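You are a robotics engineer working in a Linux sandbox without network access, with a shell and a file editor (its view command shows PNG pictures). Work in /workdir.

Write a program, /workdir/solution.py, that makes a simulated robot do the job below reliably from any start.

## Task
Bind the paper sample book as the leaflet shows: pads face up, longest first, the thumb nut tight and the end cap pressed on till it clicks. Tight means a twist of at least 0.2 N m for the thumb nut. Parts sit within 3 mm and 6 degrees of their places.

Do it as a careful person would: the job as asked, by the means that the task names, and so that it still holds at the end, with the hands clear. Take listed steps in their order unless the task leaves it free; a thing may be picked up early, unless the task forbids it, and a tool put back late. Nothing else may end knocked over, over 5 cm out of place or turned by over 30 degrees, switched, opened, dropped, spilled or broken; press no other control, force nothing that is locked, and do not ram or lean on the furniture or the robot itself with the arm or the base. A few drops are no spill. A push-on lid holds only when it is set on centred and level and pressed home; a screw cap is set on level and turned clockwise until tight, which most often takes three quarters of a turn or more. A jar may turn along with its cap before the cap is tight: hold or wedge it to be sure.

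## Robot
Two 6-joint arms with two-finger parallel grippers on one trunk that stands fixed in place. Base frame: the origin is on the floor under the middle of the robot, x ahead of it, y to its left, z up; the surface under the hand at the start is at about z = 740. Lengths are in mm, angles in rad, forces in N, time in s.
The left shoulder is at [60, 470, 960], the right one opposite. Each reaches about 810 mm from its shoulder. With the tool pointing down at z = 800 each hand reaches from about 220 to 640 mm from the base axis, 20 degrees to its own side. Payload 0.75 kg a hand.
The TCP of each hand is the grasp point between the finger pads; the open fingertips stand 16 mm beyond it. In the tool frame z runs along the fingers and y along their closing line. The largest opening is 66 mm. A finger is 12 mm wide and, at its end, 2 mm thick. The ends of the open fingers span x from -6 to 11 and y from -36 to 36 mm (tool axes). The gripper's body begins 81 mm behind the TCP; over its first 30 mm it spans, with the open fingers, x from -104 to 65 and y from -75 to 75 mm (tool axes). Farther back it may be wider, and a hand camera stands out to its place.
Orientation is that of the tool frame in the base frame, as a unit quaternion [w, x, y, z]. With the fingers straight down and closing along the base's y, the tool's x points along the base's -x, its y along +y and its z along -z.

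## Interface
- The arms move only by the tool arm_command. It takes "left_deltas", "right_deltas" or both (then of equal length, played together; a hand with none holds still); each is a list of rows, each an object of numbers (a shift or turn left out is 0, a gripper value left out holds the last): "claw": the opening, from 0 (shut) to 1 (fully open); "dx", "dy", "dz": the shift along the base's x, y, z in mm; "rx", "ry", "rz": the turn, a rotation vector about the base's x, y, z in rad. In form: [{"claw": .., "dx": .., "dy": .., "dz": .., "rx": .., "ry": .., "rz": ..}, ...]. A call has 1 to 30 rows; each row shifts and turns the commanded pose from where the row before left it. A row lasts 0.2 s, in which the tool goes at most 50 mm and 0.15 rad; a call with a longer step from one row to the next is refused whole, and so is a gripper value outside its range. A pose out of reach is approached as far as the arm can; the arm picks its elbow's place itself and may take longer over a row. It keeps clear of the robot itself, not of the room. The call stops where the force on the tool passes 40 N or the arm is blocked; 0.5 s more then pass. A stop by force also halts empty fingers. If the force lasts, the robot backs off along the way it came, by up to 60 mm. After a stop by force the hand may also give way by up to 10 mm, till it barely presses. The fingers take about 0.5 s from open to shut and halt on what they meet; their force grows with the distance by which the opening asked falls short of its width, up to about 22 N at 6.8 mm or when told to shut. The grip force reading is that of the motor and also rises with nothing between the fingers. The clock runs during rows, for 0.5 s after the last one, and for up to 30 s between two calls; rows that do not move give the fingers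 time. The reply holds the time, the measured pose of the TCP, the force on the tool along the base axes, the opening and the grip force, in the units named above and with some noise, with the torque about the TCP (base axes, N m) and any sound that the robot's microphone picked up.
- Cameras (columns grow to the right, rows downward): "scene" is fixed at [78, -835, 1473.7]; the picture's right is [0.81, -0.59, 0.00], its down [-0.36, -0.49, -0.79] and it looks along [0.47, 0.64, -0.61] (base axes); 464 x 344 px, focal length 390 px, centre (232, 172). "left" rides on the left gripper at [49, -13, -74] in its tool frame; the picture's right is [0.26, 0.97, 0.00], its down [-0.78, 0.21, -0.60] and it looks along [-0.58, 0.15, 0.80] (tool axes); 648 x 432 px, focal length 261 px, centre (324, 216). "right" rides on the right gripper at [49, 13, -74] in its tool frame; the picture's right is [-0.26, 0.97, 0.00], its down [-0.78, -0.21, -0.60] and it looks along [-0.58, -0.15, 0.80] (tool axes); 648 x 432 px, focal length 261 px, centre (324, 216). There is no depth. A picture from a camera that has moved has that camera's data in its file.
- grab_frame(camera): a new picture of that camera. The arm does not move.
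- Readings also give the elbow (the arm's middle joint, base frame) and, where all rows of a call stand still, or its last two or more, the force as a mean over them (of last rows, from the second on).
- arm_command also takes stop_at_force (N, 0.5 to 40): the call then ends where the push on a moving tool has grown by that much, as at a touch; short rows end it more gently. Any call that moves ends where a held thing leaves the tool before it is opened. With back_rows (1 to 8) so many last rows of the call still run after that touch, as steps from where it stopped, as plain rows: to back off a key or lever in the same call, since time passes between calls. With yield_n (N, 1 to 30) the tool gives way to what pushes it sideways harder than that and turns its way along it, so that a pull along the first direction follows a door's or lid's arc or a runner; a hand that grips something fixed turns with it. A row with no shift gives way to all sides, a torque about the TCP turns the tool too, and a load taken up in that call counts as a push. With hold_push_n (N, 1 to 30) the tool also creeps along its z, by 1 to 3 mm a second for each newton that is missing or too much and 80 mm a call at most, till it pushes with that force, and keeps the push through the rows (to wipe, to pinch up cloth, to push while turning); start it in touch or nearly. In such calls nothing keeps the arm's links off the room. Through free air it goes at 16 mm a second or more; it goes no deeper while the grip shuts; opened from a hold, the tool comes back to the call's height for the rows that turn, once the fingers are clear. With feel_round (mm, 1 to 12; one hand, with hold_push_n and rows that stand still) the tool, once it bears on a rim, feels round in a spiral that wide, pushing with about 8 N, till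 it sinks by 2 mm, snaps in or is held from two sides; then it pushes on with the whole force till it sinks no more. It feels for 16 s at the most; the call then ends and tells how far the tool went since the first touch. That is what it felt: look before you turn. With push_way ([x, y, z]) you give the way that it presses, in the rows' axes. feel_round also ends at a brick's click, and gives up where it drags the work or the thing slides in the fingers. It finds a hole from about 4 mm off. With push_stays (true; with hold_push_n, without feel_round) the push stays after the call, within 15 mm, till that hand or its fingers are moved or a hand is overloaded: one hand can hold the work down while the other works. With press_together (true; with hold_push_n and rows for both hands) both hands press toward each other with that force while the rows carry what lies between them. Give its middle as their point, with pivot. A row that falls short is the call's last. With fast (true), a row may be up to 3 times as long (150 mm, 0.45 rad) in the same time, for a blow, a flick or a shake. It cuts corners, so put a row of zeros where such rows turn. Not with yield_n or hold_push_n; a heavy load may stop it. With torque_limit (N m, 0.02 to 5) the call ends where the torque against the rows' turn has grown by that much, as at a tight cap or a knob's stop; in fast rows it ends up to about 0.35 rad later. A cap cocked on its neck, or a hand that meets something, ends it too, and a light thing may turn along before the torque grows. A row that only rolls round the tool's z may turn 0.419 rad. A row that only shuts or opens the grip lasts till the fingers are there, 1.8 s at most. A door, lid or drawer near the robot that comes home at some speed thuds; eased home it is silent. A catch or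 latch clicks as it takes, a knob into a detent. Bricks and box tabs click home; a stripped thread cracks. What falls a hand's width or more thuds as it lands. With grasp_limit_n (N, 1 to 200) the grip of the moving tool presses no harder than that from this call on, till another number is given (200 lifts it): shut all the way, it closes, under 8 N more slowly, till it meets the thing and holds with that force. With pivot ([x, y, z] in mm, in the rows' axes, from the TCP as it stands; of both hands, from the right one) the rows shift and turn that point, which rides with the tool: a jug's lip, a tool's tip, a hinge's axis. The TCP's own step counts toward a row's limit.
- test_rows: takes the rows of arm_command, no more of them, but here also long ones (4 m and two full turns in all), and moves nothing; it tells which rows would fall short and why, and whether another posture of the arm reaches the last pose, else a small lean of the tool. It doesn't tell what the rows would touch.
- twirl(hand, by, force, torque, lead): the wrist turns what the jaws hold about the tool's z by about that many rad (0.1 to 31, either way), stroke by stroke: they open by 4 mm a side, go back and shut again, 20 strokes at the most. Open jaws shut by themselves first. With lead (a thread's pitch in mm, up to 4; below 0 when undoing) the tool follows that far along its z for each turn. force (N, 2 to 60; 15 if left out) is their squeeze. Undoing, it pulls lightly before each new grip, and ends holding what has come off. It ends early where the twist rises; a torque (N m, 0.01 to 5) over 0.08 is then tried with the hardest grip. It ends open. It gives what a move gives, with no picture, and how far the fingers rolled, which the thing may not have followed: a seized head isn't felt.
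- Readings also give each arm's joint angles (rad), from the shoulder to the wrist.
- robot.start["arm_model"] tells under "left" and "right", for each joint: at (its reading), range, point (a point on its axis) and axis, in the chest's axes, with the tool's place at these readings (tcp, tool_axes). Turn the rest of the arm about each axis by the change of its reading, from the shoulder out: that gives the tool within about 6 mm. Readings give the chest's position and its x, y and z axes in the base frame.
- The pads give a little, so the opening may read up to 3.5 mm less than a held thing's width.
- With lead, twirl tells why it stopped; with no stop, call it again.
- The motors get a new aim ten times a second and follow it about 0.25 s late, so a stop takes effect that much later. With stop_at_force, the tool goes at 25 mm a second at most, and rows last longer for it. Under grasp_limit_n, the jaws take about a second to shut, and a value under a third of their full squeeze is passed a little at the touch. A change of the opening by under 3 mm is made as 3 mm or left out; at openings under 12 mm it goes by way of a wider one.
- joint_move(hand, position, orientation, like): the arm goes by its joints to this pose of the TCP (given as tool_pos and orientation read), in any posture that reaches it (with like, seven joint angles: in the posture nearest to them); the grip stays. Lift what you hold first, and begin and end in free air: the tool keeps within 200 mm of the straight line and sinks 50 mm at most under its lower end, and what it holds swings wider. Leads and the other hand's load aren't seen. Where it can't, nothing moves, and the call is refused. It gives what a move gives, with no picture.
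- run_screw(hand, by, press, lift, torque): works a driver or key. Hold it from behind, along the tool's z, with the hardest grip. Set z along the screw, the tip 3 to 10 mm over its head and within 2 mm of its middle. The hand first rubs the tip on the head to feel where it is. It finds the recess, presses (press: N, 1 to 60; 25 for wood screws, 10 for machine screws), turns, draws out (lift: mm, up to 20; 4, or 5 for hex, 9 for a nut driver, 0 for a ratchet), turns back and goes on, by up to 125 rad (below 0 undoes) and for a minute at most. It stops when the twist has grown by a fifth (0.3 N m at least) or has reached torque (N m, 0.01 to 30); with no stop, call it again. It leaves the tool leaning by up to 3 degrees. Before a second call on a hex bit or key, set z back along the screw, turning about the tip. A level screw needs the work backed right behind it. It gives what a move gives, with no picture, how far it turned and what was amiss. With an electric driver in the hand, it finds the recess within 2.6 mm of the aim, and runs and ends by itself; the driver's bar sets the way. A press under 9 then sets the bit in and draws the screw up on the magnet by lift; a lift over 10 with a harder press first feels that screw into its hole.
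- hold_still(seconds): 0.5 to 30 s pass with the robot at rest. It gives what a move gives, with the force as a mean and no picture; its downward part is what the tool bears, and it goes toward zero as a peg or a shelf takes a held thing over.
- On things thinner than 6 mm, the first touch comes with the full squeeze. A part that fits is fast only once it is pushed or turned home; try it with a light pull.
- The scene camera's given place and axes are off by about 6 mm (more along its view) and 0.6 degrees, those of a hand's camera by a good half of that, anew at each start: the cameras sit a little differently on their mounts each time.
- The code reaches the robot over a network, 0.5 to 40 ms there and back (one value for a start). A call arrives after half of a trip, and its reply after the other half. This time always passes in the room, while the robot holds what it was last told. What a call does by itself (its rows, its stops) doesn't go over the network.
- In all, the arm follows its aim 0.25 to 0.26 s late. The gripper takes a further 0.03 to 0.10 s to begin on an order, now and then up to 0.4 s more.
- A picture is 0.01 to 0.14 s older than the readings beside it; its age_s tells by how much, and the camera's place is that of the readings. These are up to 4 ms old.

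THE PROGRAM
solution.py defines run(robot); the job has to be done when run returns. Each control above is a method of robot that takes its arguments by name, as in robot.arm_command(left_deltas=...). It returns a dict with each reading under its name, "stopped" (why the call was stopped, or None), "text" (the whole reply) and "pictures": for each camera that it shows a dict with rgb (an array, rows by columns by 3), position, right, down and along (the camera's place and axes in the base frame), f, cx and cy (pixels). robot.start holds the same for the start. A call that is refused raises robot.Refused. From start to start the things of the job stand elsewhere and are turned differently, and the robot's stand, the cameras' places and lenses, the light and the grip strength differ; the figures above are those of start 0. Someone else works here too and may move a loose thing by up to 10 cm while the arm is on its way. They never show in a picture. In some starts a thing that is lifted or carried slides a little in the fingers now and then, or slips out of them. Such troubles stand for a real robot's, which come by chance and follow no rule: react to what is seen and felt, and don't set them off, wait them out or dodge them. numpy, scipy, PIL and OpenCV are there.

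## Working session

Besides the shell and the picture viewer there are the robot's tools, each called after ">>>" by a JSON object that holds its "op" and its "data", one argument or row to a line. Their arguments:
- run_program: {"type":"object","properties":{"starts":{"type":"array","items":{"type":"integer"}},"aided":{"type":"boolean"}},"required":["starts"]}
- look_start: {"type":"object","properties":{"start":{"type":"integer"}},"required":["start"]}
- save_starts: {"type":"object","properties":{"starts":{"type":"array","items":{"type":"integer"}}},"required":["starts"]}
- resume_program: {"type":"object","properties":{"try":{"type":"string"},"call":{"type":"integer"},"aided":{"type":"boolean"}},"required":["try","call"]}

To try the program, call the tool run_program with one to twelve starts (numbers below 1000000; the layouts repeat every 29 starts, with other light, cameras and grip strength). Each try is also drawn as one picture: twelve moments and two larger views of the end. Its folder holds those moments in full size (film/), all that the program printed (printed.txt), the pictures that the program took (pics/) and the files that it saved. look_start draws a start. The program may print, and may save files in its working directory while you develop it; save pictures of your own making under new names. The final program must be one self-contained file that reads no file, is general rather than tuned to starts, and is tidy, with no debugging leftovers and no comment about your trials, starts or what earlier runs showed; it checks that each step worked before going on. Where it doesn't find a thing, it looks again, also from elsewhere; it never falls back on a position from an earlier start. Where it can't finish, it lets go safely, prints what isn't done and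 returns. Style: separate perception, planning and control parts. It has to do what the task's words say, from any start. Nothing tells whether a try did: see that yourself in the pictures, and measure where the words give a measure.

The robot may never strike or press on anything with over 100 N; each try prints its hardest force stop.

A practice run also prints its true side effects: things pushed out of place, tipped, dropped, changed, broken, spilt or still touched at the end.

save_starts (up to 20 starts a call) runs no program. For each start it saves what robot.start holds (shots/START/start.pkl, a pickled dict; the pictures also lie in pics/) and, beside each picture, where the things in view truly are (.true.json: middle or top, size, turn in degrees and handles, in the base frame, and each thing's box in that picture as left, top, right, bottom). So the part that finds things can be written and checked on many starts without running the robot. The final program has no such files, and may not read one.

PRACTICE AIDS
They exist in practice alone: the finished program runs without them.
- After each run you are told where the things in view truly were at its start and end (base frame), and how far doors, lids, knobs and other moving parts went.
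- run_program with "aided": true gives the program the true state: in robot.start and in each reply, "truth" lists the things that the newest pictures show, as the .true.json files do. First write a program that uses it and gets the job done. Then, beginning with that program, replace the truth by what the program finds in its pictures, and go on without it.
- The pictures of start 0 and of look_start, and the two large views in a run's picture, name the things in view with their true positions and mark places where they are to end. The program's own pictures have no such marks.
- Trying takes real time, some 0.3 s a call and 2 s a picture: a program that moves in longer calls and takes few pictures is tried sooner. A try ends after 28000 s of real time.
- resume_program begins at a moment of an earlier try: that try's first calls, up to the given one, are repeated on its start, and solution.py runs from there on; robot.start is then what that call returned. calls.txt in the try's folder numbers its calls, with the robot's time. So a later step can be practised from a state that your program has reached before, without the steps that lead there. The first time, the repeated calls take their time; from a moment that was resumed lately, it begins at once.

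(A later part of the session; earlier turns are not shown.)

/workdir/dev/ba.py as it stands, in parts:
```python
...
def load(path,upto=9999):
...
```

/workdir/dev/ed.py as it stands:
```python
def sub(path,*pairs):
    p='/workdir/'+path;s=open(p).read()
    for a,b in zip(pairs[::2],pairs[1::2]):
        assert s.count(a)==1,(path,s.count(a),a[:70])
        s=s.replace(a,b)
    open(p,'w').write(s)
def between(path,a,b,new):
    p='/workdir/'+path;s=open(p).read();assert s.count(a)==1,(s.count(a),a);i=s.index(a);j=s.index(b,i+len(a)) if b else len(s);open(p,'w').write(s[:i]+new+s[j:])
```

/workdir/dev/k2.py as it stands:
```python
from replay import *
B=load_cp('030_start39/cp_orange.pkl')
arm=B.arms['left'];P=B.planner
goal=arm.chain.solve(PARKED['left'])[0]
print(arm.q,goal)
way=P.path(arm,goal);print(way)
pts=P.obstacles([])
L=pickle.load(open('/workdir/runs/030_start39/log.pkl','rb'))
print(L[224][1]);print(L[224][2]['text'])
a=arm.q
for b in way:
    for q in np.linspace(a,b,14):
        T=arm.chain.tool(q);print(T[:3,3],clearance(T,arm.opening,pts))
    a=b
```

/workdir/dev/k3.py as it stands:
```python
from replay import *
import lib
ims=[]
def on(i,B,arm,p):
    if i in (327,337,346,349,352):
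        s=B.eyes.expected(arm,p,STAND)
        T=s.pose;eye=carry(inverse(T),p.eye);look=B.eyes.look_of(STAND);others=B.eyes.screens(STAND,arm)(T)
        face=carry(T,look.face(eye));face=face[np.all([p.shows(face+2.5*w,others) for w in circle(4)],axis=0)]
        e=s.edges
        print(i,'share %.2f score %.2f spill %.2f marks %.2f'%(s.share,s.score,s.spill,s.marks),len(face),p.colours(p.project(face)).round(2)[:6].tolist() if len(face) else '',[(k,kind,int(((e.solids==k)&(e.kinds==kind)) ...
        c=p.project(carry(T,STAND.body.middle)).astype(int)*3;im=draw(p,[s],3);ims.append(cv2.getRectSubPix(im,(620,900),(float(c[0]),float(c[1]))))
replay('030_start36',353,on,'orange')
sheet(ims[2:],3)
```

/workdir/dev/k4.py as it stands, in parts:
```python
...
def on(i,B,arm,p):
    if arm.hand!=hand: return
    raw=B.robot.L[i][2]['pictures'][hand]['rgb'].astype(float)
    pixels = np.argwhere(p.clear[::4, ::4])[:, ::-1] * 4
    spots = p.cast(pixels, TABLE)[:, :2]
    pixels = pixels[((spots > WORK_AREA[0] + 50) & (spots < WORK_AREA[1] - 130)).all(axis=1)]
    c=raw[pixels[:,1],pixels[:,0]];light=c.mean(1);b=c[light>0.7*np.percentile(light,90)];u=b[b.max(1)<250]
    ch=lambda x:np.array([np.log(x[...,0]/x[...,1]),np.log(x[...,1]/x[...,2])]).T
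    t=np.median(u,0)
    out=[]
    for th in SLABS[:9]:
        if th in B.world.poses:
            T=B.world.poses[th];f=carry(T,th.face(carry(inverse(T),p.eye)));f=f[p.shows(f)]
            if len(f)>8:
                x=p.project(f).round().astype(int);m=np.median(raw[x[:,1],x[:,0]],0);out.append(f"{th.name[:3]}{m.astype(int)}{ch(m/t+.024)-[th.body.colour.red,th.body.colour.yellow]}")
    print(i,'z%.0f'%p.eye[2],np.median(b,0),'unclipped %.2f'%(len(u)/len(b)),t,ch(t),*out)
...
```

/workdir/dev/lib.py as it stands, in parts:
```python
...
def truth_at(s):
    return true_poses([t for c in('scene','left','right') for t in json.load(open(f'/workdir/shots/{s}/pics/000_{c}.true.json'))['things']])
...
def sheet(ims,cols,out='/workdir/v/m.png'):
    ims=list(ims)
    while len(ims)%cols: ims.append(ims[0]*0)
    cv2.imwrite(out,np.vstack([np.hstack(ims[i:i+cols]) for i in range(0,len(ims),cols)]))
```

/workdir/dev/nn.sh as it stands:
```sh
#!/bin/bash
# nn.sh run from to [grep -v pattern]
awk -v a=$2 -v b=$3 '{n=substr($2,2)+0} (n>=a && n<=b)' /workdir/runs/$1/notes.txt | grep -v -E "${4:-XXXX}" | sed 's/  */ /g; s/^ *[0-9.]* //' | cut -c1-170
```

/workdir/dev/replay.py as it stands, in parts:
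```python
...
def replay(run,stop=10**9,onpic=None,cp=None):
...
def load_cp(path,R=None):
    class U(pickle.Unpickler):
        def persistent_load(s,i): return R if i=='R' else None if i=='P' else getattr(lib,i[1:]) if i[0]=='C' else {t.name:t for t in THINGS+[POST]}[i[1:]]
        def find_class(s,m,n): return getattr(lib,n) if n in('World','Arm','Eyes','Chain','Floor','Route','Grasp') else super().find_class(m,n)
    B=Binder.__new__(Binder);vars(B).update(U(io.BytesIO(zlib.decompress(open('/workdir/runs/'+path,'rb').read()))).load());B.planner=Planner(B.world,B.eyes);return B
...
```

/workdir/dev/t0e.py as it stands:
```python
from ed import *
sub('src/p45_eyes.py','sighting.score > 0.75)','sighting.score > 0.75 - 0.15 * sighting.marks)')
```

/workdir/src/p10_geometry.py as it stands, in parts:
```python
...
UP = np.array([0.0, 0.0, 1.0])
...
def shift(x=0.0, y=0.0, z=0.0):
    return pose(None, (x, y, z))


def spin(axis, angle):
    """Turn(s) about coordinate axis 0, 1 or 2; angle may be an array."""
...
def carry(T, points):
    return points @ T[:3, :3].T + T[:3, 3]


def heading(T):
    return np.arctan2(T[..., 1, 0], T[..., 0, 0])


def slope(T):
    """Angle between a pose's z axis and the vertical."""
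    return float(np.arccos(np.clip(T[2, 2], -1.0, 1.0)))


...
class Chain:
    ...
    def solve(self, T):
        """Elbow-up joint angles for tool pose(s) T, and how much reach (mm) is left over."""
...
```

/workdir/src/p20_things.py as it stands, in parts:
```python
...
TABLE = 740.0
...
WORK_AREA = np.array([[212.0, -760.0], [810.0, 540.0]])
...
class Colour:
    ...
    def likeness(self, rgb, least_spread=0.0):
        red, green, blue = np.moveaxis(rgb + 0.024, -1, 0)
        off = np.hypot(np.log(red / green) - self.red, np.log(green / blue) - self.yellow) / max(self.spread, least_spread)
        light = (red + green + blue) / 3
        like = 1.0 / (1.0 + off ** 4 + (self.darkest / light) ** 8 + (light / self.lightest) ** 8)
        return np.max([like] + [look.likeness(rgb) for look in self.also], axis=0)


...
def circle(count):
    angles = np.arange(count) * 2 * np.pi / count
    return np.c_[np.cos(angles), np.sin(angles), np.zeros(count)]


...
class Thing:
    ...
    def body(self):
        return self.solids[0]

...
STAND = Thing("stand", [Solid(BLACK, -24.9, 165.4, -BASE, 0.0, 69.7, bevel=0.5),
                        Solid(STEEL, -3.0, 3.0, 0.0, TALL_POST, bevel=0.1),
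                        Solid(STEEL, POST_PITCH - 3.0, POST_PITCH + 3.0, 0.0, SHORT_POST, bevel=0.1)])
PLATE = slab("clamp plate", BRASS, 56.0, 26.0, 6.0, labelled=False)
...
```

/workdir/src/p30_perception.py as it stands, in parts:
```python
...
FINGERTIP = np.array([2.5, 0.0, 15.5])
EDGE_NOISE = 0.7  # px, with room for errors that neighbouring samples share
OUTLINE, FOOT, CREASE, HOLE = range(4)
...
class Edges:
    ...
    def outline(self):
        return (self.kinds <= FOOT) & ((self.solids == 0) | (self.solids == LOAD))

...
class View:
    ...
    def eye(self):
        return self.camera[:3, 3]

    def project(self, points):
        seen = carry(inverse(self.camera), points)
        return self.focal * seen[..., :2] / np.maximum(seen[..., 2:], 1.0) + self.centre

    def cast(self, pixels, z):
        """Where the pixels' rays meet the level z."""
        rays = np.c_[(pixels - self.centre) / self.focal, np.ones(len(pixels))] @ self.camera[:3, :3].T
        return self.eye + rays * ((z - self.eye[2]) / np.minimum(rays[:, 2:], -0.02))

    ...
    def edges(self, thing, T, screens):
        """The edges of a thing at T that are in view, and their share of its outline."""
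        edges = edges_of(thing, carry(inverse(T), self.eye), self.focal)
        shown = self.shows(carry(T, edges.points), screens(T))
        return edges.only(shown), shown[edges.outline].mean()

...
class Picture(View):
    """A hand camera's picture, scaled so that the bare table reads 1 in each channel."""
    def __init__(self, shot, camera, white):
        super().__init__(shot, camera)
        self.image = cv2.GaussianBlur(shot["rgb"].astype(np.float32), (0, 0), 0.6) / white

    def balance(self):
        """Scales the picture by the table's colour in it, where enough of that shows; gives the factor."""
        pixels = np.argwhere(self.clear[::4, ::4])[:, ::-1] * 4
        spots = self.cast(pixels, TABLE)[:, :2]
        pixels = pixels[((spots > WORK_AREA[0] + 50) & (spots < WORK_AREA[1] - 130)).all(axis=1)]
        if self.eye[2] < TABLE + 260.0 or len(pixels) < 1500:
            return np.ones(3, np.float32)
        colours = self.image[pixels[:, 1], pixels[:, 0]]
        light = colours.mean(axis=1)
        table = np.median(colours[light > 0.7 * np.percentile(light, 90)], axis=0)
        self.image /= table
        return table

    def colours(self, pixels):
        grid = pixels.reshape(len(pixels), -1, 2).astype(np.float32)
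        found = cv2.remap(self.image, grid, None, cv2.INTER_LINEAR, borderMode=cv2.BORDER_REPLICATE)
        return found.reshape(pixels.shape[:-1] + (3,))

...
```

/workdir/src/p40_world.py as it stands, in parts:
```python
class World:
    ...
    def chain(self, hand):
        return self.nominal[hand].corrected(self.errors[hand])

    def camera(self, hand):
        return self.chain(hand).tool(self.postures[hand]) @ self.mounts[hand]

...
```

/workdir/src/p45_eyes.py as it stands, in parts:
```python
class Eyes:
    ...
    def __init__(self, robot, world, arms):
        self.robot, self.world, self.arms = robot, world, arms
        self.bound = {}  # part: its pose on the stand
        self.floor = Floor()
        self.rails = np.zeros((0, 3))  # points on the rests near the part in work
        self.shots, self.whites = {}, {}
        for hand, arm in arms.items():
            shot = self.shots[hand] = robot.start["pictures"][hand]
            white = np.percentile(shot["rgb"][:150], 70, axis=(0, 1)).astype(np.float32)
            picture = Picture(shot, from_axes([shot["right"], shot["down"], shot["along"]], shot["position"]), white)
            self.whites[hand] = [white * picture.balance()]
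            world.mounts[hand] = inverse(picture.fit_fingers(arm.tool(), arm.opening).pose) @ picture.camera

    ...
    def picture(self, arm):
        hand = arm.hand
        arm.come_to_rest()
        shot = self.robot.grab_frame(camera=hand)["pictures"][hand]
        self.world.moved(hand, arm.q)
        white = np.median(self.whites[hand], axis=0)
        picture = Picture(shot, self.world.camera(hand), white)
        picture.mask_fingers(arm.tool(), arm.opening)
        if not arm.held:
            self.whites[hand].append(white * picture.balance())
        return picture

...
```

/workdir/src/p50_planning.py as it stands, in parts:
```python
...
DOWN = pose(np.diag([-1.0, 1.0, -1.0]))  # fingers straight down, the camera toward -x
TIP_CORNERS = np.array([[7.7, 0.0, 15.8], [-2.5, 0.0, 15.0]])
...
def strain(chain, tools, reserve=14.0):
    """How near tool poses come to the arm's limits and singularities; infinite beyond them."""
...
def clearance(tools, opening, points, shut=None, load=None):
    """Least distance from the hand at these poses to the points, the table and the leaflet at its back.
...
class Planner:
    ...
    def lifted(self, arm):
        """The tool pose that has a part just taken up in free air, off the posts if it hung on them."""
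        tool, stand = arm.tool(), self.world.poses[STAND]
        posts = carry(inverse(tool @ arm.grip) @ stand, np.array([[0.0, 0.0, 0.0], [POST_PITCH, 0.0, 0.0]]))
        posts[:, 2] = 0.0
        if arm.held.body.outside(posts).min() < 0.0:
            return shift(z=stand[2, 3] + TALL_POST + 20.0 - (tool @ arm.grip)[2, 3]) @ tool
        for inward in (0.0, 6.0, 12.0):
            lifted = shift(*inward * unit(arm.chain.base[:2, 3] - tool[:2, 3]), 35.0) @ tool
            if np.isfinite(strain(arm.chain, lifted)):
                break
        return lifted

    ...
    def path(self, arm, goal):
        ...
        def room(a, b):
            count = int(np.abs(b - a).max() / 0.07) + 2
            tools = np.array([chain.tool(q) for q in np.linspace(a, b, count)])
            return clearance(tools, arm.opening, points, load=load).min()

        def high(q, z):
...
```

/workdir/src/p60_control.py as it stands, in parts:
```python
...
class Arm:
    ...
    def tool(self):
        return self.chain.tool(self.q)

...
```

```bash
cd /workdir/dev; cat ed.py; cat sw.py; echo ----; cat ev3.py; echo ---; cat r5.py; grep -n "likeness" ../src/*.py | cut -c1-170
```

```text
def sub(path,*pairs):
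    p='/workdir/'+path;s=open(p).read()
    for a,b in zip(pairs[::2],pairs[1::2]):
        assert s.count(a)==1,(path,s.count(a),a[:70])
        s=s.replace(a,b)
    open(p,'w').write(s)
def between(path,a,b,new):
    p='/workdir/'+path;s=open(p).read();assert s.count(a)==1,(s.count(a),a);i=s.index(a);j=s.index(b,i+len(a)) if b else len(s);open(p,'w').write(s[:i]+new+s[j:])
"""replay the first sweep of runs with the current sources; report misses and false finds"""
from replay import *
import re
from multiprocessing import Pool
def one(run):
    R=Fake(run,int(re.search(r'#(\d+) +checkpoint',open(f'/workdir/runs/{run}/notes.txt').read()).group(1)));B=Binder(R);tr={}
    for e in R.L[:R.stop+1][::-1]:
        if isinstance(e[2],dict): tr.update(true_poses(e[2].get('truth',[])))
    out=[];f=B.world.observe
    def g(hand,th,s):
        if th in tr and length((carry(s.pose,th.body.middle)-carry(tr[th],th.body.middle))[:2])>60: out.append(f'FALSE {th.name} #{R.i}')
        f(hand,th,s)
    B.world.observe=g
    try: B.sweep(THINGS,whole=True)
    except Done: out.append('cut')
    return run,out,[t.name for t in THINGS if t not in B.world.poses],round(max([length((carry(T,t.body.middle)-carry(tr[t],t.body.middle))[:2]) for t,T in B.world.poses.items() if t in tr]+[0]),1)
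if __name__=='__main__':
    cv2.setNumThreads(0)
    for r in Pool(2).imap(one,[r for r in sorted(os.listdir('/workdir/runs')) if r[:3] in sys.argv[1:]]): print(*r)
----
from ev import *
last=None
for s in S:
    if 'nut' not in s[3] or s[4][4]==90: continue
    p,part=pic(s);g=p.search(part,lambda T:[],.3,False)
    if s[:2]!=last: print(f'\n{s[0][-2:]} {s[2]} t{s[4][4]:.0f}:',end='');last=s[:2]
    if not g: print(' none',end='');continue
    r=np.arange(6.5,10.1,1.)[:,None,None,None,None]+np.array([-1.5,0,1.5])[None,:,None,None,None]
    P=r*circle(36).reshape(12,3,3)+14*UP
    l=np.log(p.colours(p.project(carry(g.pose,P.reshape(-1,3)))).mean(-1)+.03).reshape(4,3,12,3).mean(-1)
    m=np.abs(l[:,0]-2*l[:,1]+l[:,2]).max(0)
    print(f' {m.max():.2f}/{np.sort(m)[-4]:.2f}/{np.median(m):.2f}({length(p.eye-s[4][:3])/10:.0f})',end='')
---
from lib import *
import truths
def fake(s):
    st=start(s);W=World({h:Chain(st['arm_model'][h],st['chest position']) for h in('left','right')});W.poses=truth_at(s)
    class E:
        bound={};floor=Floor();rails=np.zeros((0,3))
        def places(s): return list(W.poses.items())
    e=E();e.floor.bare[:]=1;e.floor.bare[e.floor.cells[...,0]<195]=0
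    for r in truths.truth(s)[1]:
        T=level(*r['centre'],np.radians(r['yaw']));c=carry(inverse(T),e.floor.cells.reshape(-1,3)).reshape(e.floor.cells.shape)
        e.floor.bare[(np.abs(c[...,0])<r['size'][0]/2)&(np.abs(c[...,1])<r['size'][1]/2)]=0
    return W,Planner(W,e)
def att(W,P,p,out,waiting=()):
    r=P.route(p,list(W.nominal),not waiting)
    if r is None:
        t=time.time();u=P.pull(p,waiting)
        if u is None: out.append(p.name[:3]+':NOPULL');return True
        if u.blocker: out.append(f'[{p.name[:3]}<');att(W,P,u.blocker,out,(*waiting,p));out.append(']');return False
        out.append(f"{p.name[:3]}:PULL{length(u.step):.0f}(l{np.pi-slope(u.tool):.1f} sp{W.chain(u.hand).solve(u.tool)[1]:.0f} {time.time()-t:.0f}s)");W.poses[p]=shift(*u.step)@W.poses[p];return False
    out.append(p.name[:3]+f":{r.hand[0]}{'s' if r.spot is not None else ''}{r.cost:.0f}")
    if r.spot is not None: W.poses[p]=r.spot;return False
    return True
if __name__=='__main__':
  for s in map(int,sys.argv[1:]) if sys.argv[1:] else range(29):
    W,P=fake(s);out=[]
    if not any(P.can_bind(h,W.poses[STAND]) for h in W.nominal):
        d=P.drag();out.append('drag '+(f'{d[0]} {d[2][:2].round()}' if d else 'NONE'))
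        if d: W.poses[STAND]=d[-1]
    for p in PARTS:
        if p not in W.poses: continue
        for k in range(8):
            if att(W,P,p,out): break
        del W.poses[p]
    print(s,' '.join(o for o in out if len(o)>6 or ':' not in o),flush=True)
../src/p20_things.py:28:    def likeness(self, rgb, least_spread=0.0):
../src/p20_things.py:33:        return np.max([like] + [look.likeness(rgb) for look in self.also], axis=0)
../src/p30_perception.py:195:            like[edges.solids == k] = colour.likeness(profile[edges.solids == k])
../src/p30_perception.py:246:        fill = body.colour.likeness(self.colours(self.project(face)), 0.055).mean() if len(face) > 2 else 1.0
../src/p30_perception.py:250:        sighting.spill = body.colour.likeness(self.colours(self.project(around))).mean() if len(around) > 2 else 0.0
../src/p30_perception.py:281:        mask = ((body.colour.likeness(cv2.blur(self.image, (3, 3))) > purity) & self.clear).astype(np.uint8)
../src/p30_perception.py:316:        wood = cv2.erode(((WOOD.likeness(cv2.blur(self.image, (3, 3))) > 0.5) & self.clear).astype(np.uint8), None)
../src/p30_perception.py:368:        self.bare[better] = BARE.likeness(picture.colours(picture.project(self.cells)))[better] > 0.4
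```

```bash
cd /workdir/dev; grep -n "clamp" ../runs/030_start41/notes.txt | cut -c1-150 | tail -12; cat > k5.py <<'E'
from replay import *
B=load_cp('030_start41/cp_clamp.pkl');P=B.planner;W=B.world
T=W.poses[PLATE];print(T[:3,3],np.degrees(heading(T)),np.degrees(slope(T)),carry(T,PLATE.body.middle))
print(truth_at(41).get(PLATE))
top = carry(T, PLATE.body.middle + 3 * UP);chain=W.chain('right')
outward = np.arctan2(*(top - chain.base[:3, 3])[1::-1])
for lean in np.arange(-1.2,-.5,.1):
    t=shift(*top) @ spin(2, outward) @ spin(1, lean) @ DOWN @ shift(*-TIP_CORNERS[0])
    print(round(lean,1),chain.solve(t),strain(chain,t,6.),clearance(t,20,[]))
print(W.errors['right'])
E
python3 k5.py; grep -h "clamp" ../shots/41/pics/000_scene.true.json | head -0; python3 - <<'E'
import json
for s in (12,41,5,34):
  for t in json.load(open(f'/workdir/shots/{s}/pics/000_scene.true.json'))['things']:
    if 'clamp' in t['name'] or 'leaf' in t['name']: print(s,t)
E
```

```text
54:  50.8 #38   < observe r clamp sh1.00 sc0.66 sp0.04 mk0.67 (805.4,-483.0,742.0 y171.6 s0.1)
58:  53.1 #41   < observe r clamp sh1.00 sc0.64 sp0.04 mk1.00 (816.8,-483.6,730.8 y171.7 s0.1)
61:  55.2 #44   < observe r clamp sh1.00 sc0.75 sp0.04 mk1.00 (814.4,-483.3,733.2 y171.9 s0.1)
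64:  57.5 #47   < observe r clamp sh1.00 sc0.75 sp0.04 mk0.82 (814.6,-483.6,733.3 y172.0 s0.1)
559: 427.9 #351    T clamp [ 779. -485.  753.   -9.   13.] -> [ 781. -486.  753.   -7.   13.]
792: 606.4 #502 checkpoint clamp
793: 606.4 #502 > bind clamp
794: 606.4 #502  > free clamp []
[ 812.1 -481.2  734.5] 171.97751687389143 0.05085467766517979 [ 798.23 -479.24  737.49]
[[   0.99    0.16    0.    765.17]
 [  -0.16    0.99    0.   -482.81]
 [   0.      0.      1.    745.  ]
 [   0.      0.      0.      1.  ]]
-1.2 (array([-0.01,  1.18,  1.09,  3.11,  0.31, -3.13]), np.float64(59.86250102766735)) inf [-29.07]
-1.1 (array([-0.01,  1.16,  1.05,  3.1 ,  0.15, -3.12]), np.float64(54.87773781128715)) inf [-18.8]
-1.0 (array([-0.01,  1.15,  0.99,  1.29, -0.02, -1.31]), np.float64(47.067167051373076)) inf [-8.34]
-0.9 (array([-0.01,  1.17,  0.9 , -0.02,  0.16,  0.  ]), np.float64(36.622517911662385)) inf [2.21]
-0.8 (array([-0.01,  1.2 ,  0.76, -0.03,  0.36,  0.01]), np.float64(23.785909904886807)) inf [12.75]
-0.7 (array([-0.01,  1.29,  0.54, -0.03,  0.6 ,  0.01]), np.float64(8.834446737986354)) inf [12.15]
-0.6 (array([-0.01,  1.43,  0.21, -0.03,  0.89,  0.01]), np.float64(-7.934668159714079)) inf [-1.11]
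[-0.   -0.   -0.    0.03  0.02 -0.01  7.23  0.98 -0.62  0.    0.    0.    1.77  1.39  0.51  0.2   0.49  0.    0.   -0.   -0.08 -0.07 -0.07  0.   -0.   -0.  ]
12 {'name': 'clamp plate', 'centre': [779.0, -485.0, 753.0], 'size': [56.0, 26.0, 6.0], 'yaw': -9.0, 'tilt': 13, 'foot_top_z': [745.0, 761.0], 'box': [372, 191, 399, 208]}
41 {'name': 'clamp plate', 'centre': [779.0, -485.0, 753.0], 'size': [56.0, 26.0, 6.0], 'yaw': -9.0, 'tilt': 13, 'foot_top_z': [745.0, 761.0], 'box': [187, 51, 204, 59]}
5 {'name': 'clamp plate', 'centre': [768.0, -468.0, 755.0], 'size': [56.0, 26.0, 6.0], 'yaw': 30.0, 'tilt': 0, 'foot_top_z': [752.0, 758.0], 'box': [391, 255, 406, 279]}
34 {'name': 'clamp plate', 'centre': [768.0, -468.0, 755.0], 'size': [56.0, 26.0, 6.0], 'yaw': 30.0, 'tilt': 0, 'foot_top_z': [752.0, 758.0], 'box': [236, 67, 252, 75]}
```

```bash
cd /workdir/dev; python3 - <<'E'
from ed import *
sub('src/p20_things.py','''    def likeness(self, rgb, least_spread=0.0):
        red, green, blue = np.moveaxis(rgb + 0.024, -1, 0)
        off = np.hypot(np.log(red / green) - self.red, np.log(green / blue) - self.yellow) / max(self.spread, least_spread)
        light = (red + green + blue) / 3
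        like = 1.0 / (1.0 + off ** 4 + (self.darkest / light) ** 8 + (light / self.lightest) ** 8)
        return np.max([like] + [look.likeness(rgb) for look in self.also], axis=0)
''','''    def likeness(self, rgb, tint=0.0):
        """How like this colour the pixels are, 0 to 1; a tint from coloured things nearby may be allowed for."""
        red, green, blue = np.moveaxis(rgb + 0.024, -1, 0)
        light = (red + green + blue) / 3
        spread = self.spread + tint * (1.0 + 1.0 / light)
        off = np.hypot(np.log(red / green) - self.red, np.log(green / blue) - self.yellow) / spread
        like = 1.0 / (1.0 + off ** 4 + (self.darkest / light) ** 8 + (light / self.lightest) ** 8)
        return np.max([like] + [look.likeness(rgb) for look in self.also], axis=0)
''')
sub('src/p30_perception.py','self.project(face)), 0.055)','self.project(face)), 0.027)',
'''        self.image = cv2.GaussianBlur(shot["rgb"].astype(np.float32), (0, 0), 0.6) / white
''','''        self.raw = cv2.GaussianBlur(shot["rgb"].astype(np.float32), (0, 0), 0.6)
        self.scale(white)

    def scale(self, white):
        """Scales by the table's raw colour; an overexposed channel is taken to be no darker than the others."""
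        self.white, image = white, self.raw / white
        self.image = np.where(self.raw > OVEREXPOSED, image.max(axis=2, keepdims=True), image)
''','''EDGE_NOISE = 0.7''','''OVEREXPOSED = 251.0
EDGE_NOISE = 0.7''',
'shown[edges.outline].mean()','shown[edges.outline].sum() / max(1, edges.outline.sum())')
between('src/p30_perception.py','    def balance(self):','    def colours(self, pixels)','''    def balance(self):
        """Scales the picture by the table's colour in it, where enough of that shows; gives that colour."""
        pixels = np.argwhere(self.clear[::4, ::4])[:, ::-1] * 4
        spots = self.cast(pixels, TABLE)[:, :2]
        pixels = pixels[((spots > WORK_AREA[0] + 50) & (spots < WORK_AREA[1] - 130)).all(axis=1)]
        if self.eye[2] > TABLE + 260.0 and len(pixels) > 1500:
            colours = self.raw[pixels[:, 1], pixels[:, 0]]
            light, sound = colours.mean(axis=1), colours.max(axis=1) < OVEREXPOSED
            table = np.median(colours[light > 0.7 * np.percentile(light, 90)], axis=0)
            if table.max() > OVEREXPOSED and sound.sum() > 50:  # then only its shaded places tell its hue
                hue = np.median(colours[sound & (light >= np.percentile(light[sound], 85))], axis=0)
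                table = hue * (table / hue).max()
            self.scale(table)
        return self.white

''')
sub('src/p45_eyes.py','self.whites[hand] = [white * picture.balance()]','self.whites[hand] = [picture.balance()]',
'''        white = np.median(self.whites[hand], axis=0)
        picture = Picture(shot, self.world.camera(hand), white)
''','''        picture = Picture(shot, self.world.camera(hand), np.median(self.whites[hand], axis=0))
''','append(white * picture.balance())','append(picture.balance())')
sub('src/p50_planning.py','''        posts[:, 2] = 0.0
''','''        posts[:, 2] = arm.held.body.middle[2]
''','''            count = int(np.abs(b - a).max() / 0.07) + 2
            tools = np.array([chain.tool(q) for q in np.linspace(a, b, count)])
            return clearance(tools, arm.opening, points, load=load).min()
''','''            postures = np.linspace(a, b, int(np.abs(b - a).max() / 0.07) + 2)
            from_ends = np.minimum(np.abs(postures - a), np.abs(postures - b))[:, :3].max(axis=1)
            postures[:, 1] += np.minimum(0.4 * from_ends, 0.05)  # under way the shoulder sags
            return clearance(np.array([chain.tool(q) for q in postures]), arm.opening, points, load=load).min()
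''')
E
python3 k2.py | head -3; python3 k3.py | cut -c1-70; ./nn.sh 030_start30 105 150 'turn \[' | grep -v "^#[0-9]* T \(pink\|yel\)" | head -70
```

```text
[-1.13  0.86  0.88  0.1   1.17  2.5 ] [ 0.15 -0.4   2.17 -0.08  1.38  0.17]
[array([-1.13,  0.85,  0.84,  0.09,  1.23,  2.52]), array([ 0.15, -0.4 ,  2.17, -0.08,  1.38,  0.17])]
{'hand': 'left', 'position': [288.14983312151236, 488.5199235148216, 1013.7458248835247], 'orientation': [0.02842631766254008, -0.0017467418492548756, 0.9988673909088223, -0.038115990555964145], 'like': [-0.1542579153177, -0.4519143766369299, 0.0, 2.168105285424267, 0.08552164515827956, 1.3813463060913589, -0.16502381881809844]}
diverged at 313 joint_move hold_still
#105 T white [ 569. -111. 1061. -1. 41.] -> [ 503. -109. 1053. 1. 34.]
#106 T white [ 503. -109. 1053. 1. 34.] -> [ 502. -110. 1051. 1. 34.]
#107 < observe r pink sh1.00 sc0.98 sp0.02 mk1.00 (668.0,-341.2,752.0 y-93.8 s0.0)
#107 < observe r yellow sh1.00 sc0.98 sp0.01 mk1.00 (490.8,-346.5,752.0 y-87.9 s0.0)
#107 < observe r blue sh1.00 sc0.95 sp0.03 mk1.00 (601.0,84.5,752.0 y-84.3 s0.0)
#107 < observe r orange sh1.00 sc0.91 sp0.03 mk1.00 (581.3,-363.4,752.1 y-93.9 s0.0)
#107 < observe r thumb sh1.00 sc1.00 sp0.07 mk1.00 (645.5,174.9,740.0 y12.8 s0.0)
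#107 < observe r end sh1.00 sc1.00 sp0.01 mk0.98 (625.1,-119.2,740.0 y36.4 s0.0)
#108 T white [ 502. -110. 1051. 1. 34.] -> [ 467. -112. 1063. 0. 23.]
#110 < observe r yellow sh1.00 sc0.98 sp0.01 mk1.00 (490.7,-346.6,752.0 y-87.9 s0.0)
#110 < observe r blue sh0.72 sc0.63 sp0.03 mk1.00 (601.1,84.4,752.0 y-84.3 s0.0)
#110 < observe r green sh0.65 sc1.00 sp0.01 mk1.00 (428.2,55.5,752.0 y-79.2 s0.0)
#110 < observe r orange sh1.00 sc0.74 sp0.03 mk1.00 (581.3,-363.5,752.1 y-94.0 s0.0)
#110 < observe r cream sh0.79 sc0.94 sp0.05 mk1.00 (470.9,-556.0,752.0 y-110.9 s0.0)
#110 < observe r red sh1.00 sc0.94 sp0.01 mk1.00 (545.7,271.8,751.9 y-72.8 s0.0)
#110 < observe r clamp sh1.00 sc0.67 sp0.16 mk1.00 (374.5,-435.3,740.0 y37.6 s0.0)
#110 < observe r thumb sh1.00 sc1.00 sp0.06 mk1.00 (645.5,175.0,740.0 y12.3 s0.0)
#111 T white [ 467. -112. 1064. 0. 23.] -> [ 401. -110. 1069. 0. 18.]
#113 < observe r stand sh0.73 sc0.75 sp0.04 mk0.48 (465.6,-218.4,754.0 y-177.6 s0.0)
#113 < observe r yellow sh0.86 sc0.98 sp0.02 mk1.00 (490.7,-346.6,752.0 y-87.9 s0.0)
#113 < observe r green sh1.00 sc0.98 sp0.01 mk1.00 (428.2,55.6,752.0 y-79.2 s0.0)
#113 < observe r cream sh1.00 sc0.93 sp0.07 mk1.00 (471.1,-556.1,752.0 y-110.8 s0.0)
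#113 < observe r red sh1.00 sc0.91 sp0.01 mk1.00 (545.8,271.9,751.9 y-72.8 s0.0)
#114 T white [ 400. -110. 1068. 0. 18.] -> [ 377. -203. 879. -177. 1.]
#116 grip True [-0.04 -0.05 0.08 -0.1 0.11 0.04] tip [ 0.83 -0.09 1.22]
#116 < observe r stand sh0.38 sc1.00 sp0.03 mk0.96 (465.7,-218.3,754.0 y-177.7 s0.0)
#116 < aim True
#117 T white [ 377. -203. 879. -177. 1.] -> [ 398. -222. 862. -177. 1.]
#117 < move R (460.6,-217.6,877.9 y1.7 s12.2) [ 0.73 0.45 -1.95 0.07 0.04 0.29] [-12.70 -8.10 1.60]
#119 T white [ 398. -221. 862. -178. 1.] -> [ 398. -223. 862. -178. 1.]
#119 < line_up [ -1.6 -0.12 106.65 0.11 0.77 0.12]
#120 T white [ 398. -223. 862. -178. 1.] -> [ 396. -224. 854. -177. 1.]
#121 grip True [-0.04 -0.06 0.03 -0.01 0.03 0.02] tip [ 0.87 -0.04 1.19]
#121 < observe r stand sh0.42 sc1.00 sp0.07 mk0.00 (465.6,-218.9,754.0 y-177.6 s0.0)
#121 < reached 95.50 True [-0.15 0.26 97.48 0.68 -0.13 0.08]
#122 T white [ 396. -224. 854. -177. 1.] -> [ 396. -222. 846. -178. 0.]
#122 < move R (459.2,-219.0,855.9 y1.8 s11.4) [ 0.52 1.04 4.56 0.03 -0.38 -0.14] [2.60 2.40 6.50]
#122 > thread R
#123 T white [ 396. -222. 846. -178. 0.] -> [ 396. -222. 836. -178. 0.]
#123 < move R (459.2,-219.0,846.9 y1.8 s11.4) [ 0.38 0.9 3.34 0.24 -0.31 -0.07] [3.20 2.00 5.60]
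#124 T white [ 396. -222. 836. -178. 0.] -> [ 396. -222. 830. -178. 1.]
#124 < move R (459.2,-219.0,835.9 y1.8 s11.4) [ 0.7 1.05 6.41 0.18 -0.24 -0.19] [-0.50 -0.50 11.70]
#125 grip True [-0.08 0.08 0.24 -0.07 -0.77 -0.04] tip [ 0.96 -0.12 0.94]
#125 < observe r stand sh0.40 sc1.00 sp0.05 mk0.79 (465.7,-218.8,754.0 y-177.9 s0.0)
#125 < reached 68.50 False [-0.75 -0.91 72.98 -0.19 -0.46 0.08]
#126 < move R (458.6,-219.4,846.5 y1.6 s12.1) [-0.33 1.65 -2.66 -0.32 0.47 0.09] [5.70 2.40 -8.30]
#127 T white [ 395. -222. 831. -178. 1.] -> [ 396. -223. 829. -178. 1.]
#127 < move R (458.6,-219.4,835.5 y1.6 s12.1) [ 1.3 1.23 6.46 -0.05 -0.26 0.27] [0.70 3.40 15.80]
#128 grip True [ 0.09 -0.02 0.13 -0.04 -0.84 0.01] tip [ 0.89 -0.09 0.79]
#128 < observe r stand sh0.40 sc1.00 sp0.06 mk0.62 (465.9,-219.0,754.0 y-177.9 s0.0)
#128 < reached 68.50 False [-0.69 -0.92 72.74 0.02 -0.56 0.24]
#129 T white [ 396. -223. 829. -178. 1.] -> [ 396. -224. 832. -177. 0.]
#129 < move R (458.8,-219.8,846.3 y2.8 s13.0) [ 0.61 1.65 -0.57 0.09 -0.1 -0.08] [14.20 11.60 -3.20]
#130 T white [ 396. -224. 832. -177. 0.] -> [ 396. -223. 828. -177. 0.]
#130 < move R (458.7,-219.8,835.3 y2.8 s13.0) [ 0.7 1.53 6.61 0.28 -0.52 -0.19] [0.30 0.60 11.60]
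#131 grip True [ 0.02 0. 0. 0.01 0.01 -0.01] tip [ 0.86 -0.1 0.79]
#131 < observe r stand sh0.40 sc1.00 sp0.03 mk0.58 (465.7,-218.9,754.0 y-177.9 s0.0)
#131 < reached 68.50 False [-0.7 -0.83 72.65 -0.25 0.47 0.95]
#132 T white [ 396. -223. 828. -177. 0.] -> [ 395. -222. 833. -179. 0.]
#132 < move R (458.5,-219.3,846.3 y0.5 s13.0) [-0.84 0.72 0.02 -0.2 -0.12 0.08] [-0.90 -2.60 -9.80]
#133 T white [ 395. -222. 833. -179. 0.] -> [ 396. -221. 830. -179. 1.]
#133 < move R (458.5,-219.3,835.3 y0.5 s13.0) [ 1.07 0.67 6.99 0.29 -0.66 0.01] [0.90 1.30 10.80]
#134 grip True [ 0.02 0.05 0.22 -0.08 -0.36 -0.18] tip [ 0.85 -0.15 0.56]
#134 < observe r stand sh0.38 sc1.00 sp0.03 mk0.88 (465.4,-218.9,754.0 y-177.8 s0.0)
#134 < reached 68.50 False [-1.14 -0.15 73.22 -0.37 0.23 -1.39]
#135 T white [ 396. -221. 830. -179. 1.] -> [ 395. -225. 834. -176. 1.]
#135 < move R (457.9,-219.3,846.0 y4.2 s13.3) [ 0.27 0.98 0.34 0.07 -0.19 -0.22] [10.70 7.20 -5.40]
#136 T white [ 395. -225. 834. -176. 1.] -> [ 397. -225. 829. -176. 0.]
#136 < move R (457.9,-219.3,835.0 y4.2 s13.3) [ 1.89 0.9 6.87 0.08 -0.58 -0.19] [2.30 1.10 13.60]
#137 grip True [ 0.11 -0.03 0.16 0.09 -0.61 0.15] tip [ 0.74 -0.12 0.39]Traceback (most recent call last):
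  File "/workdir/dev/k3.py", line 13, in <module>
    sheet(ims[2:],3)
    ~~~~~^^^^^^^^^^^
  File "/workdir/dev/lib.py", line 29, in sheet
    cv2.imwrite(out,np.vstack([np.hstack(ims[i:i+cols]) for i in range(0,len(ims),cols)]))
                    ~~~~~~~~~^^^^^^^^^^^^^^^^^^^^^^^^^^^^^^^^^^^^^^^^^^^^^^^^^^^^^^^^^^^^
    return _nx.concatenate(arrs, 0, dtype=dtype, casting=casting)
           ~~~~~~~~~~~~~~~^^^^^^^^^^^^^^^^^^^^^^^^^^^^^^^^^^^^^^^
ValueError: need at least one array to concatenate
```

```bash
cd /workdir/dev; ./nn.sh 030_start57 256 290 'turn \[' | grep -v "^#[0-9]* T \(pink\|yel\|whi\|blue\)" | head -60
```

```text
#256 T green [307. -29. 775. -90. 1.] -> [ 438. -137. 882. 170. 0.]
#258 grip True [-0.12 -0.02 -0.09 -0.04 -0.09 0.05] tip [0.53 0.01 1.55]
#258 < observe r stand sh0.42 sc0.87 sp0.05 mk0.86 (508.4,-178.4,753.9 y170.2 s0.1)
#258 < aim True
#259 T green [ 438. -137. 882. 170. 0.] -> [ 462. -172. 863. 170. 1.]
#259 < move R (503.5,-176.6,878.1 y-10.0 s12.4) [-0.59 1.11 -1.36 0.23 0.3 0.01] [-5.10 -4.10 0.10]
#261 < line_up [ -1.31 -0.37 107.25 -0.39 0.44 -0.01]
#262 T green [ 462. -174. 864. 170. 1.] -> [ 460. -175. 853. 170. 0.]
#263 grip True [-0.07 -0.02 -0.02 -0.05 0.1 -0.01] tip [0.6 0.02 1.57]
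#263 < observe r stand sh0.16 sc0.87 sp0.09 mk0.00 (509.8,-178.7,753.9 y170.3 s0.1)
#263 < reached 95.50 True [ 2.14 0.51 95.98 0.28 -0.45 -0.04]
#264 T green [ 460. -175. 853. 170. 0.] -> [ 461. -174. 845. 170. 0.]
#264 < move R (503.8,-177.7,856.2 y-9.8 s11.7) [-0.69 0.98 1.41 -0.07 0.4 0.12] [-3.40 -0.10 5.90]
#264 > thread R
#265 T green [ 461. -174. 845. 170. 0.] -> [ 461. -174. 836. 170. 0.]
#265 < move R (503.8,-177.7,847.2 y-9.8 s11.7) [-0.6 0.99 1.41 -0.1 0.39 0.07] [-1.40 1.80 7.80]
#266 T green [ 461. -174. 836. 170. 0.] -> [ 461. -174. 830. 170. 1.]
#266 < move R (503.8,-177.7,836.2 y-9.8 s11.7) [-0.63 1.09 5.52 0.04 0.24 0.17] [-1.00 1.70 14.00]
#267 grip True [ 0.17 0.03 -0.05 -0.08 -1.06 0. ] tip [ 0.46 -0.01 1.61]
#267 < observe r stand sh0.27 sc0.87 sp0.07 mk0.90 (509.2,-178.7,753.9 y170.5 s0.1)
#267 < reached 68.50 False [ 0.4 -1.13 71.05 0.11 -1.62 -0.06]
#268 T green [ 461. -174. 830. 170. 1.] -> [ 461. -174. 832. 170. 0.]
#268 < move R (503.2,-178.4,847.1 y-9.6 s12.8) [-0.4 1.76 -1.84 -0.04 0.19 -0.11] [17.90 13.10 -4.40]
#269 T green [ 461. -174. 832. 170. 0.] -> [ 461. -174. 829. 170. 1.]
#269 < move R (503.2,-178.4,836.1 y-9.6 s12.8) [-0.15 1.85 5.18 0.15 -0.14 0.05] [-1.60 1.50 11.80]
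#270 grip True [ 0.11 0.03 0.13 -0.05 -1.46 -0.02] tip [ 0.39 -0.03 1.47]
#270 < observe r stand sh0.20 sc0.84 sp0.05 mk0.76 (509.2,-178.7,753.9 y170.3 s0.1)
#270 < reached 68.50 False [ 0.37 -1.14 71.23 -0.21 -1.47 0.3 ]
#271 T green [ 461. -174. 829. 170. 1.] -> [ 461. -175. 833. 171. 0.]
#271 < move R (502.9,-178.4,846.8 y-8.6 s14.2) [-0.39 1.71 -1.67 -0.1 0.43 0.07] [18.10 13.00 -5.80]
#272 T green [ 461. -175. 833. 171. 0.] -> [ 461. -175. 829. 171. 0.]
#272 < move R (502.9,-178.4,835.8 y-8.6 s14.2) [-0.19 1.85 4.95 0.17 -0.02 0.22] [0.90 4.70 13.80]
#273 grip True [ 0.07 0. 0.2 0.04 -0.7 -0.01] tip [ 0.33 -0.03 1.27]
#273 < observe r stand sh0.14 sc0.73 sp0.04 mk0.93 (508.9,-178.6,753.9 y170.6 s0.1)
#273 < reached 68.50 False [ 0.04 -1.13 71.07 -0.14 -0.78 1.04]
#274 T green [ 461. -175. 829. 171. 0.] -> [ 461. -174. 833. 169. 0.]
#274 < move R (502.3,-178.0,846.5 y-10.6 s14.9) [-0.22 0.45 -1.43 0.23 0.3 0.13] [11.50 7.30 -6.70]
#275 T green [ 461. -174. 833. 169. 0.] -> [ 462. -174. 829. 169. 0.]
#275 < move R (502.3,-178.0,835.5 y-10.6 s14.9) [ 0.25 1.49 5.71 -0.05 -0.01 0.27] [-0.80 -0.10 9.90]
#276 grip True [ 0.07 0.02 0.14 0.03 -0.67 -0.01] tip [ 0.27 -0.05 1.13]
#276 < observe r stand sh0.26 sc0.92 sp0.05 mk0.78 (508.8,-178.6,753.9 y170.4 s0.1)
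#276 < reached 68.50 False [-0.13 -0.88 71.8 0.08 -0.74 -0.69]
#277 T green [ 462. -174. 829. 169. 0.] -> [ 461. -176. 832. 172. 0.]
#277 < move R (501.9,-178.2,846.3 y-7.4 s15.6) [ 0.32 1.53 -1.87 -0.05 0.15 -0.06] [16.50 14.10 -3.90]
#278 T green [ 461. -176. 832. 172. 0.] -> [ 461. -176. 829. 172. 0.]
#278 < move R (501.9,-178.2,835.3 y-7.4 s15.6) [ 0.59 1.45 5.12 0.2 -0.33 0.12] [-0.30 3.40 13.30]
#279 grip True [ 0.09 -0.09 -0.26 -0.03 -1.09 0.07] tip [0.21 0.03 1.38]
#279 < observe r stand sh0.13 sc0.75 sp0.05 mk0.77 (509.2,-178.8,753.9 y170.7 s0.1)
#279 < reached 68.50 False [ 0.17 -1.26 70.99 -0.3 -0.77 2.15]
#280 T green [ 461. -176. 829. 172. 0.] -> [ 461. -174. 832. 168. 1.]
#280 < move R (502.3,-178.2,846.4 y-11.7 s16.7) [-0.63 0.33 -1.57 -0.09 -0. -0.08] [-0.90 -1.00 -9.80]
#281 T green [ 461. -174. 832. 168. 1.] -> [ 462. -172. 831. 168. 1.]
#281 < move R (502.3,-178.1,835.4 y-11.7 s16.7) [ 0.17 1.85 6.61 0.47 -0.21 0.02] [-2.70 0.60 12.20]
#282 grip True [ 0.06 0.06 0.23 0.09 -1.78 -0. ] tip [ 0.19 -0.02 1.15]
#282 < observe r stand sh0.27 sc0.71 sp0.05 mk0.84 (508.8,-178.6,753.9 y170.2 s0.1)
#282 < reached 68.50 False [-0.34 -1.09 72.83 -0.44 -1.7 -1.74]
#283 T green [ 462. -172. 831. 168. 1.] -> [ 461. -177. 833. 173. 0.]
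#283 < move R (501.2,-178.4,846.0 y-6.2 s18.5) [ 0.52 1.53 -0.87 0.02 0.26 -0.05] [15.80 13.40 -4.50]
#284 T green [ 461. -177. 833. 173. 0.] -> [ 461. -177. 829. 173. 1.]
#284 < move R (501.1,-178.4,835.0 y-6.2 s18.5) [ 0.76 1.67 5.02 0.48 -0.27 -0.24] [-0.40 1.80 9.90]
```

```bash
cd /workdir/dev; cat > k6.py <<'E'
import os;os.environ['SRC']='/workdir/old/src_030'
from replay import *
ims=[]
def mk(ids):
  def on(i,B,arm,p):
    if i in ids:
        T=arm.tool()@arm.grip;c=p.project(carry(T,np.array([14,0,7.])));raw=B.robot.L[i][2]['pictures'][arm.hand]['rgb'][:,:,::-1]
        k=4;im=cv2.resize(raw,None,fx=k,fy=k,interpolation=cv2.INTER_CUBIC);im=np.clip(im*1.3,0,255).astype(np.uint8)
        S=B.world.poses[STAND]
        for P,col in((carry(T,np.vstack([3.45*circle(20)+[x,0,7] for x in(0,28)])),(0,0,255)),(carry(S,np.vstack([3*circle(20)+[0,0,100],3*circle(20)+[28,0,73]])),(255,0,0))):
            for u in p.project(P): cv2.circle(im,tuple(((u+.5)*k-.5).round().astype(int).tolist()),1,col,-1)
        im=cv2.getRectSubPix(im,(460,700),tuple((c*k-[0,60]).tolist()));cv2.putText(im,str(i),(5,20),0,.6,(0,255,255),1);ims.append(im)
  return on
replay('030_start57',290,mk((263,267,273,279)),'green')
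replay('030_start30',150,mk((121,125,131,134)),'white')
sheet(ims,4)
E
python3 k6.py
```

```text
(no output)
```

View /workdir/v/m.png

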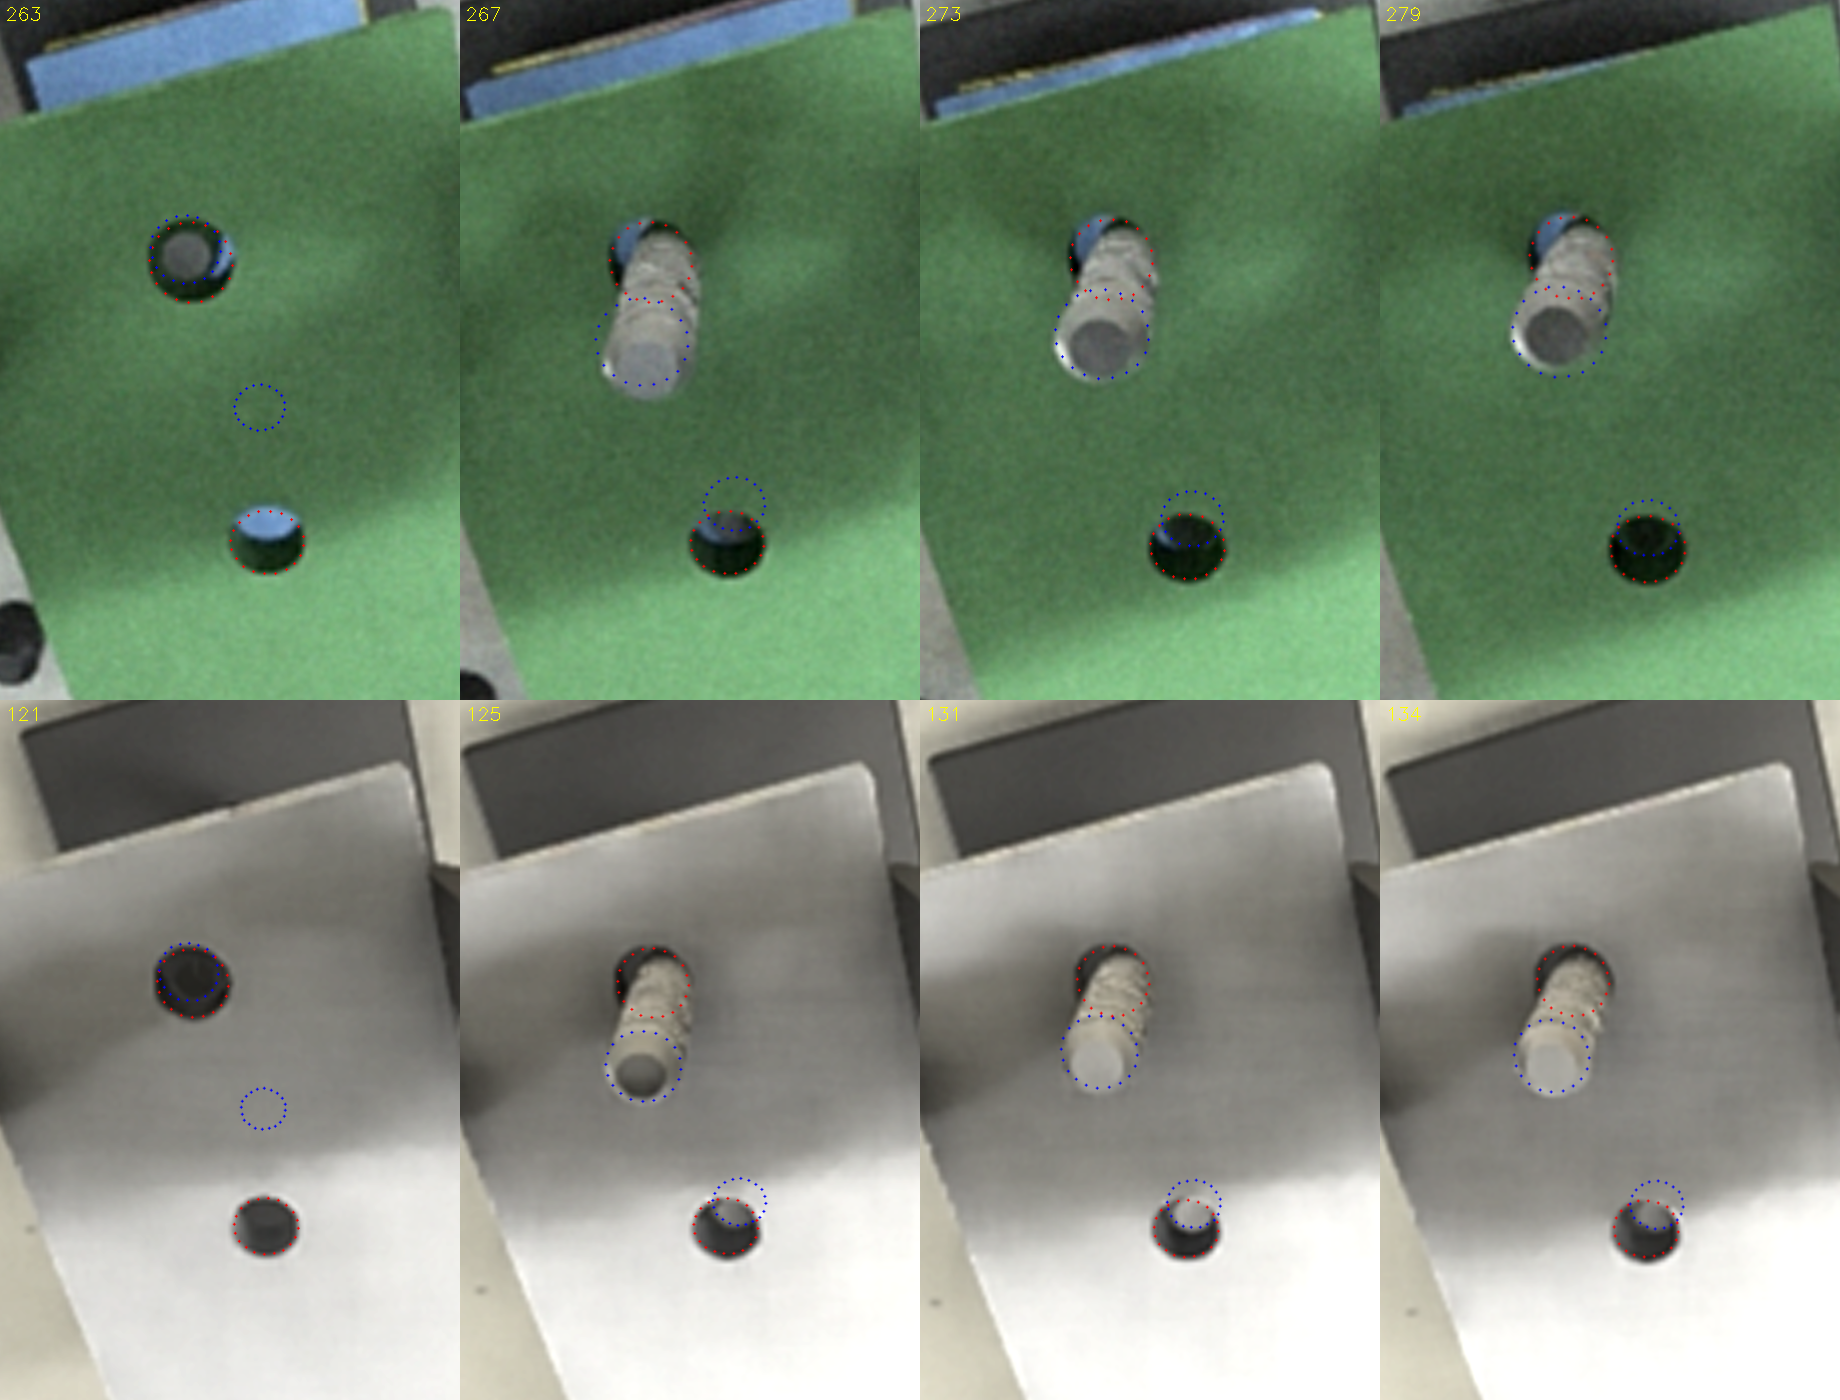

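```bash
cd /workdir; cp solution.py old/solution_030.py; cat > solution.py <<'E'
def run(robot):
    def show(r):
        print(r['right_tool_pos'],r['right_force'],r.get('stopped'),[l for l in r.get('text','').split('\n') if 'since' in l],[(t['name'][:6],t['centre'],t['yaw'],t['tilt']) for t in r.get('truth',[]) if 'stand' in t['name'] or t['centre'][2]>800 and 'pad' in t['name']],r['time_s'])
    show(robot.hold_still(seconds=0.5))
    show(robot.arm_command(right_deltas=[{"dz":0.0}]*3,hold_push_n=8.0,feel_round=4.0,push_way=[0.0,0.0,-1.0]))
E
```

```text
(no output)
```

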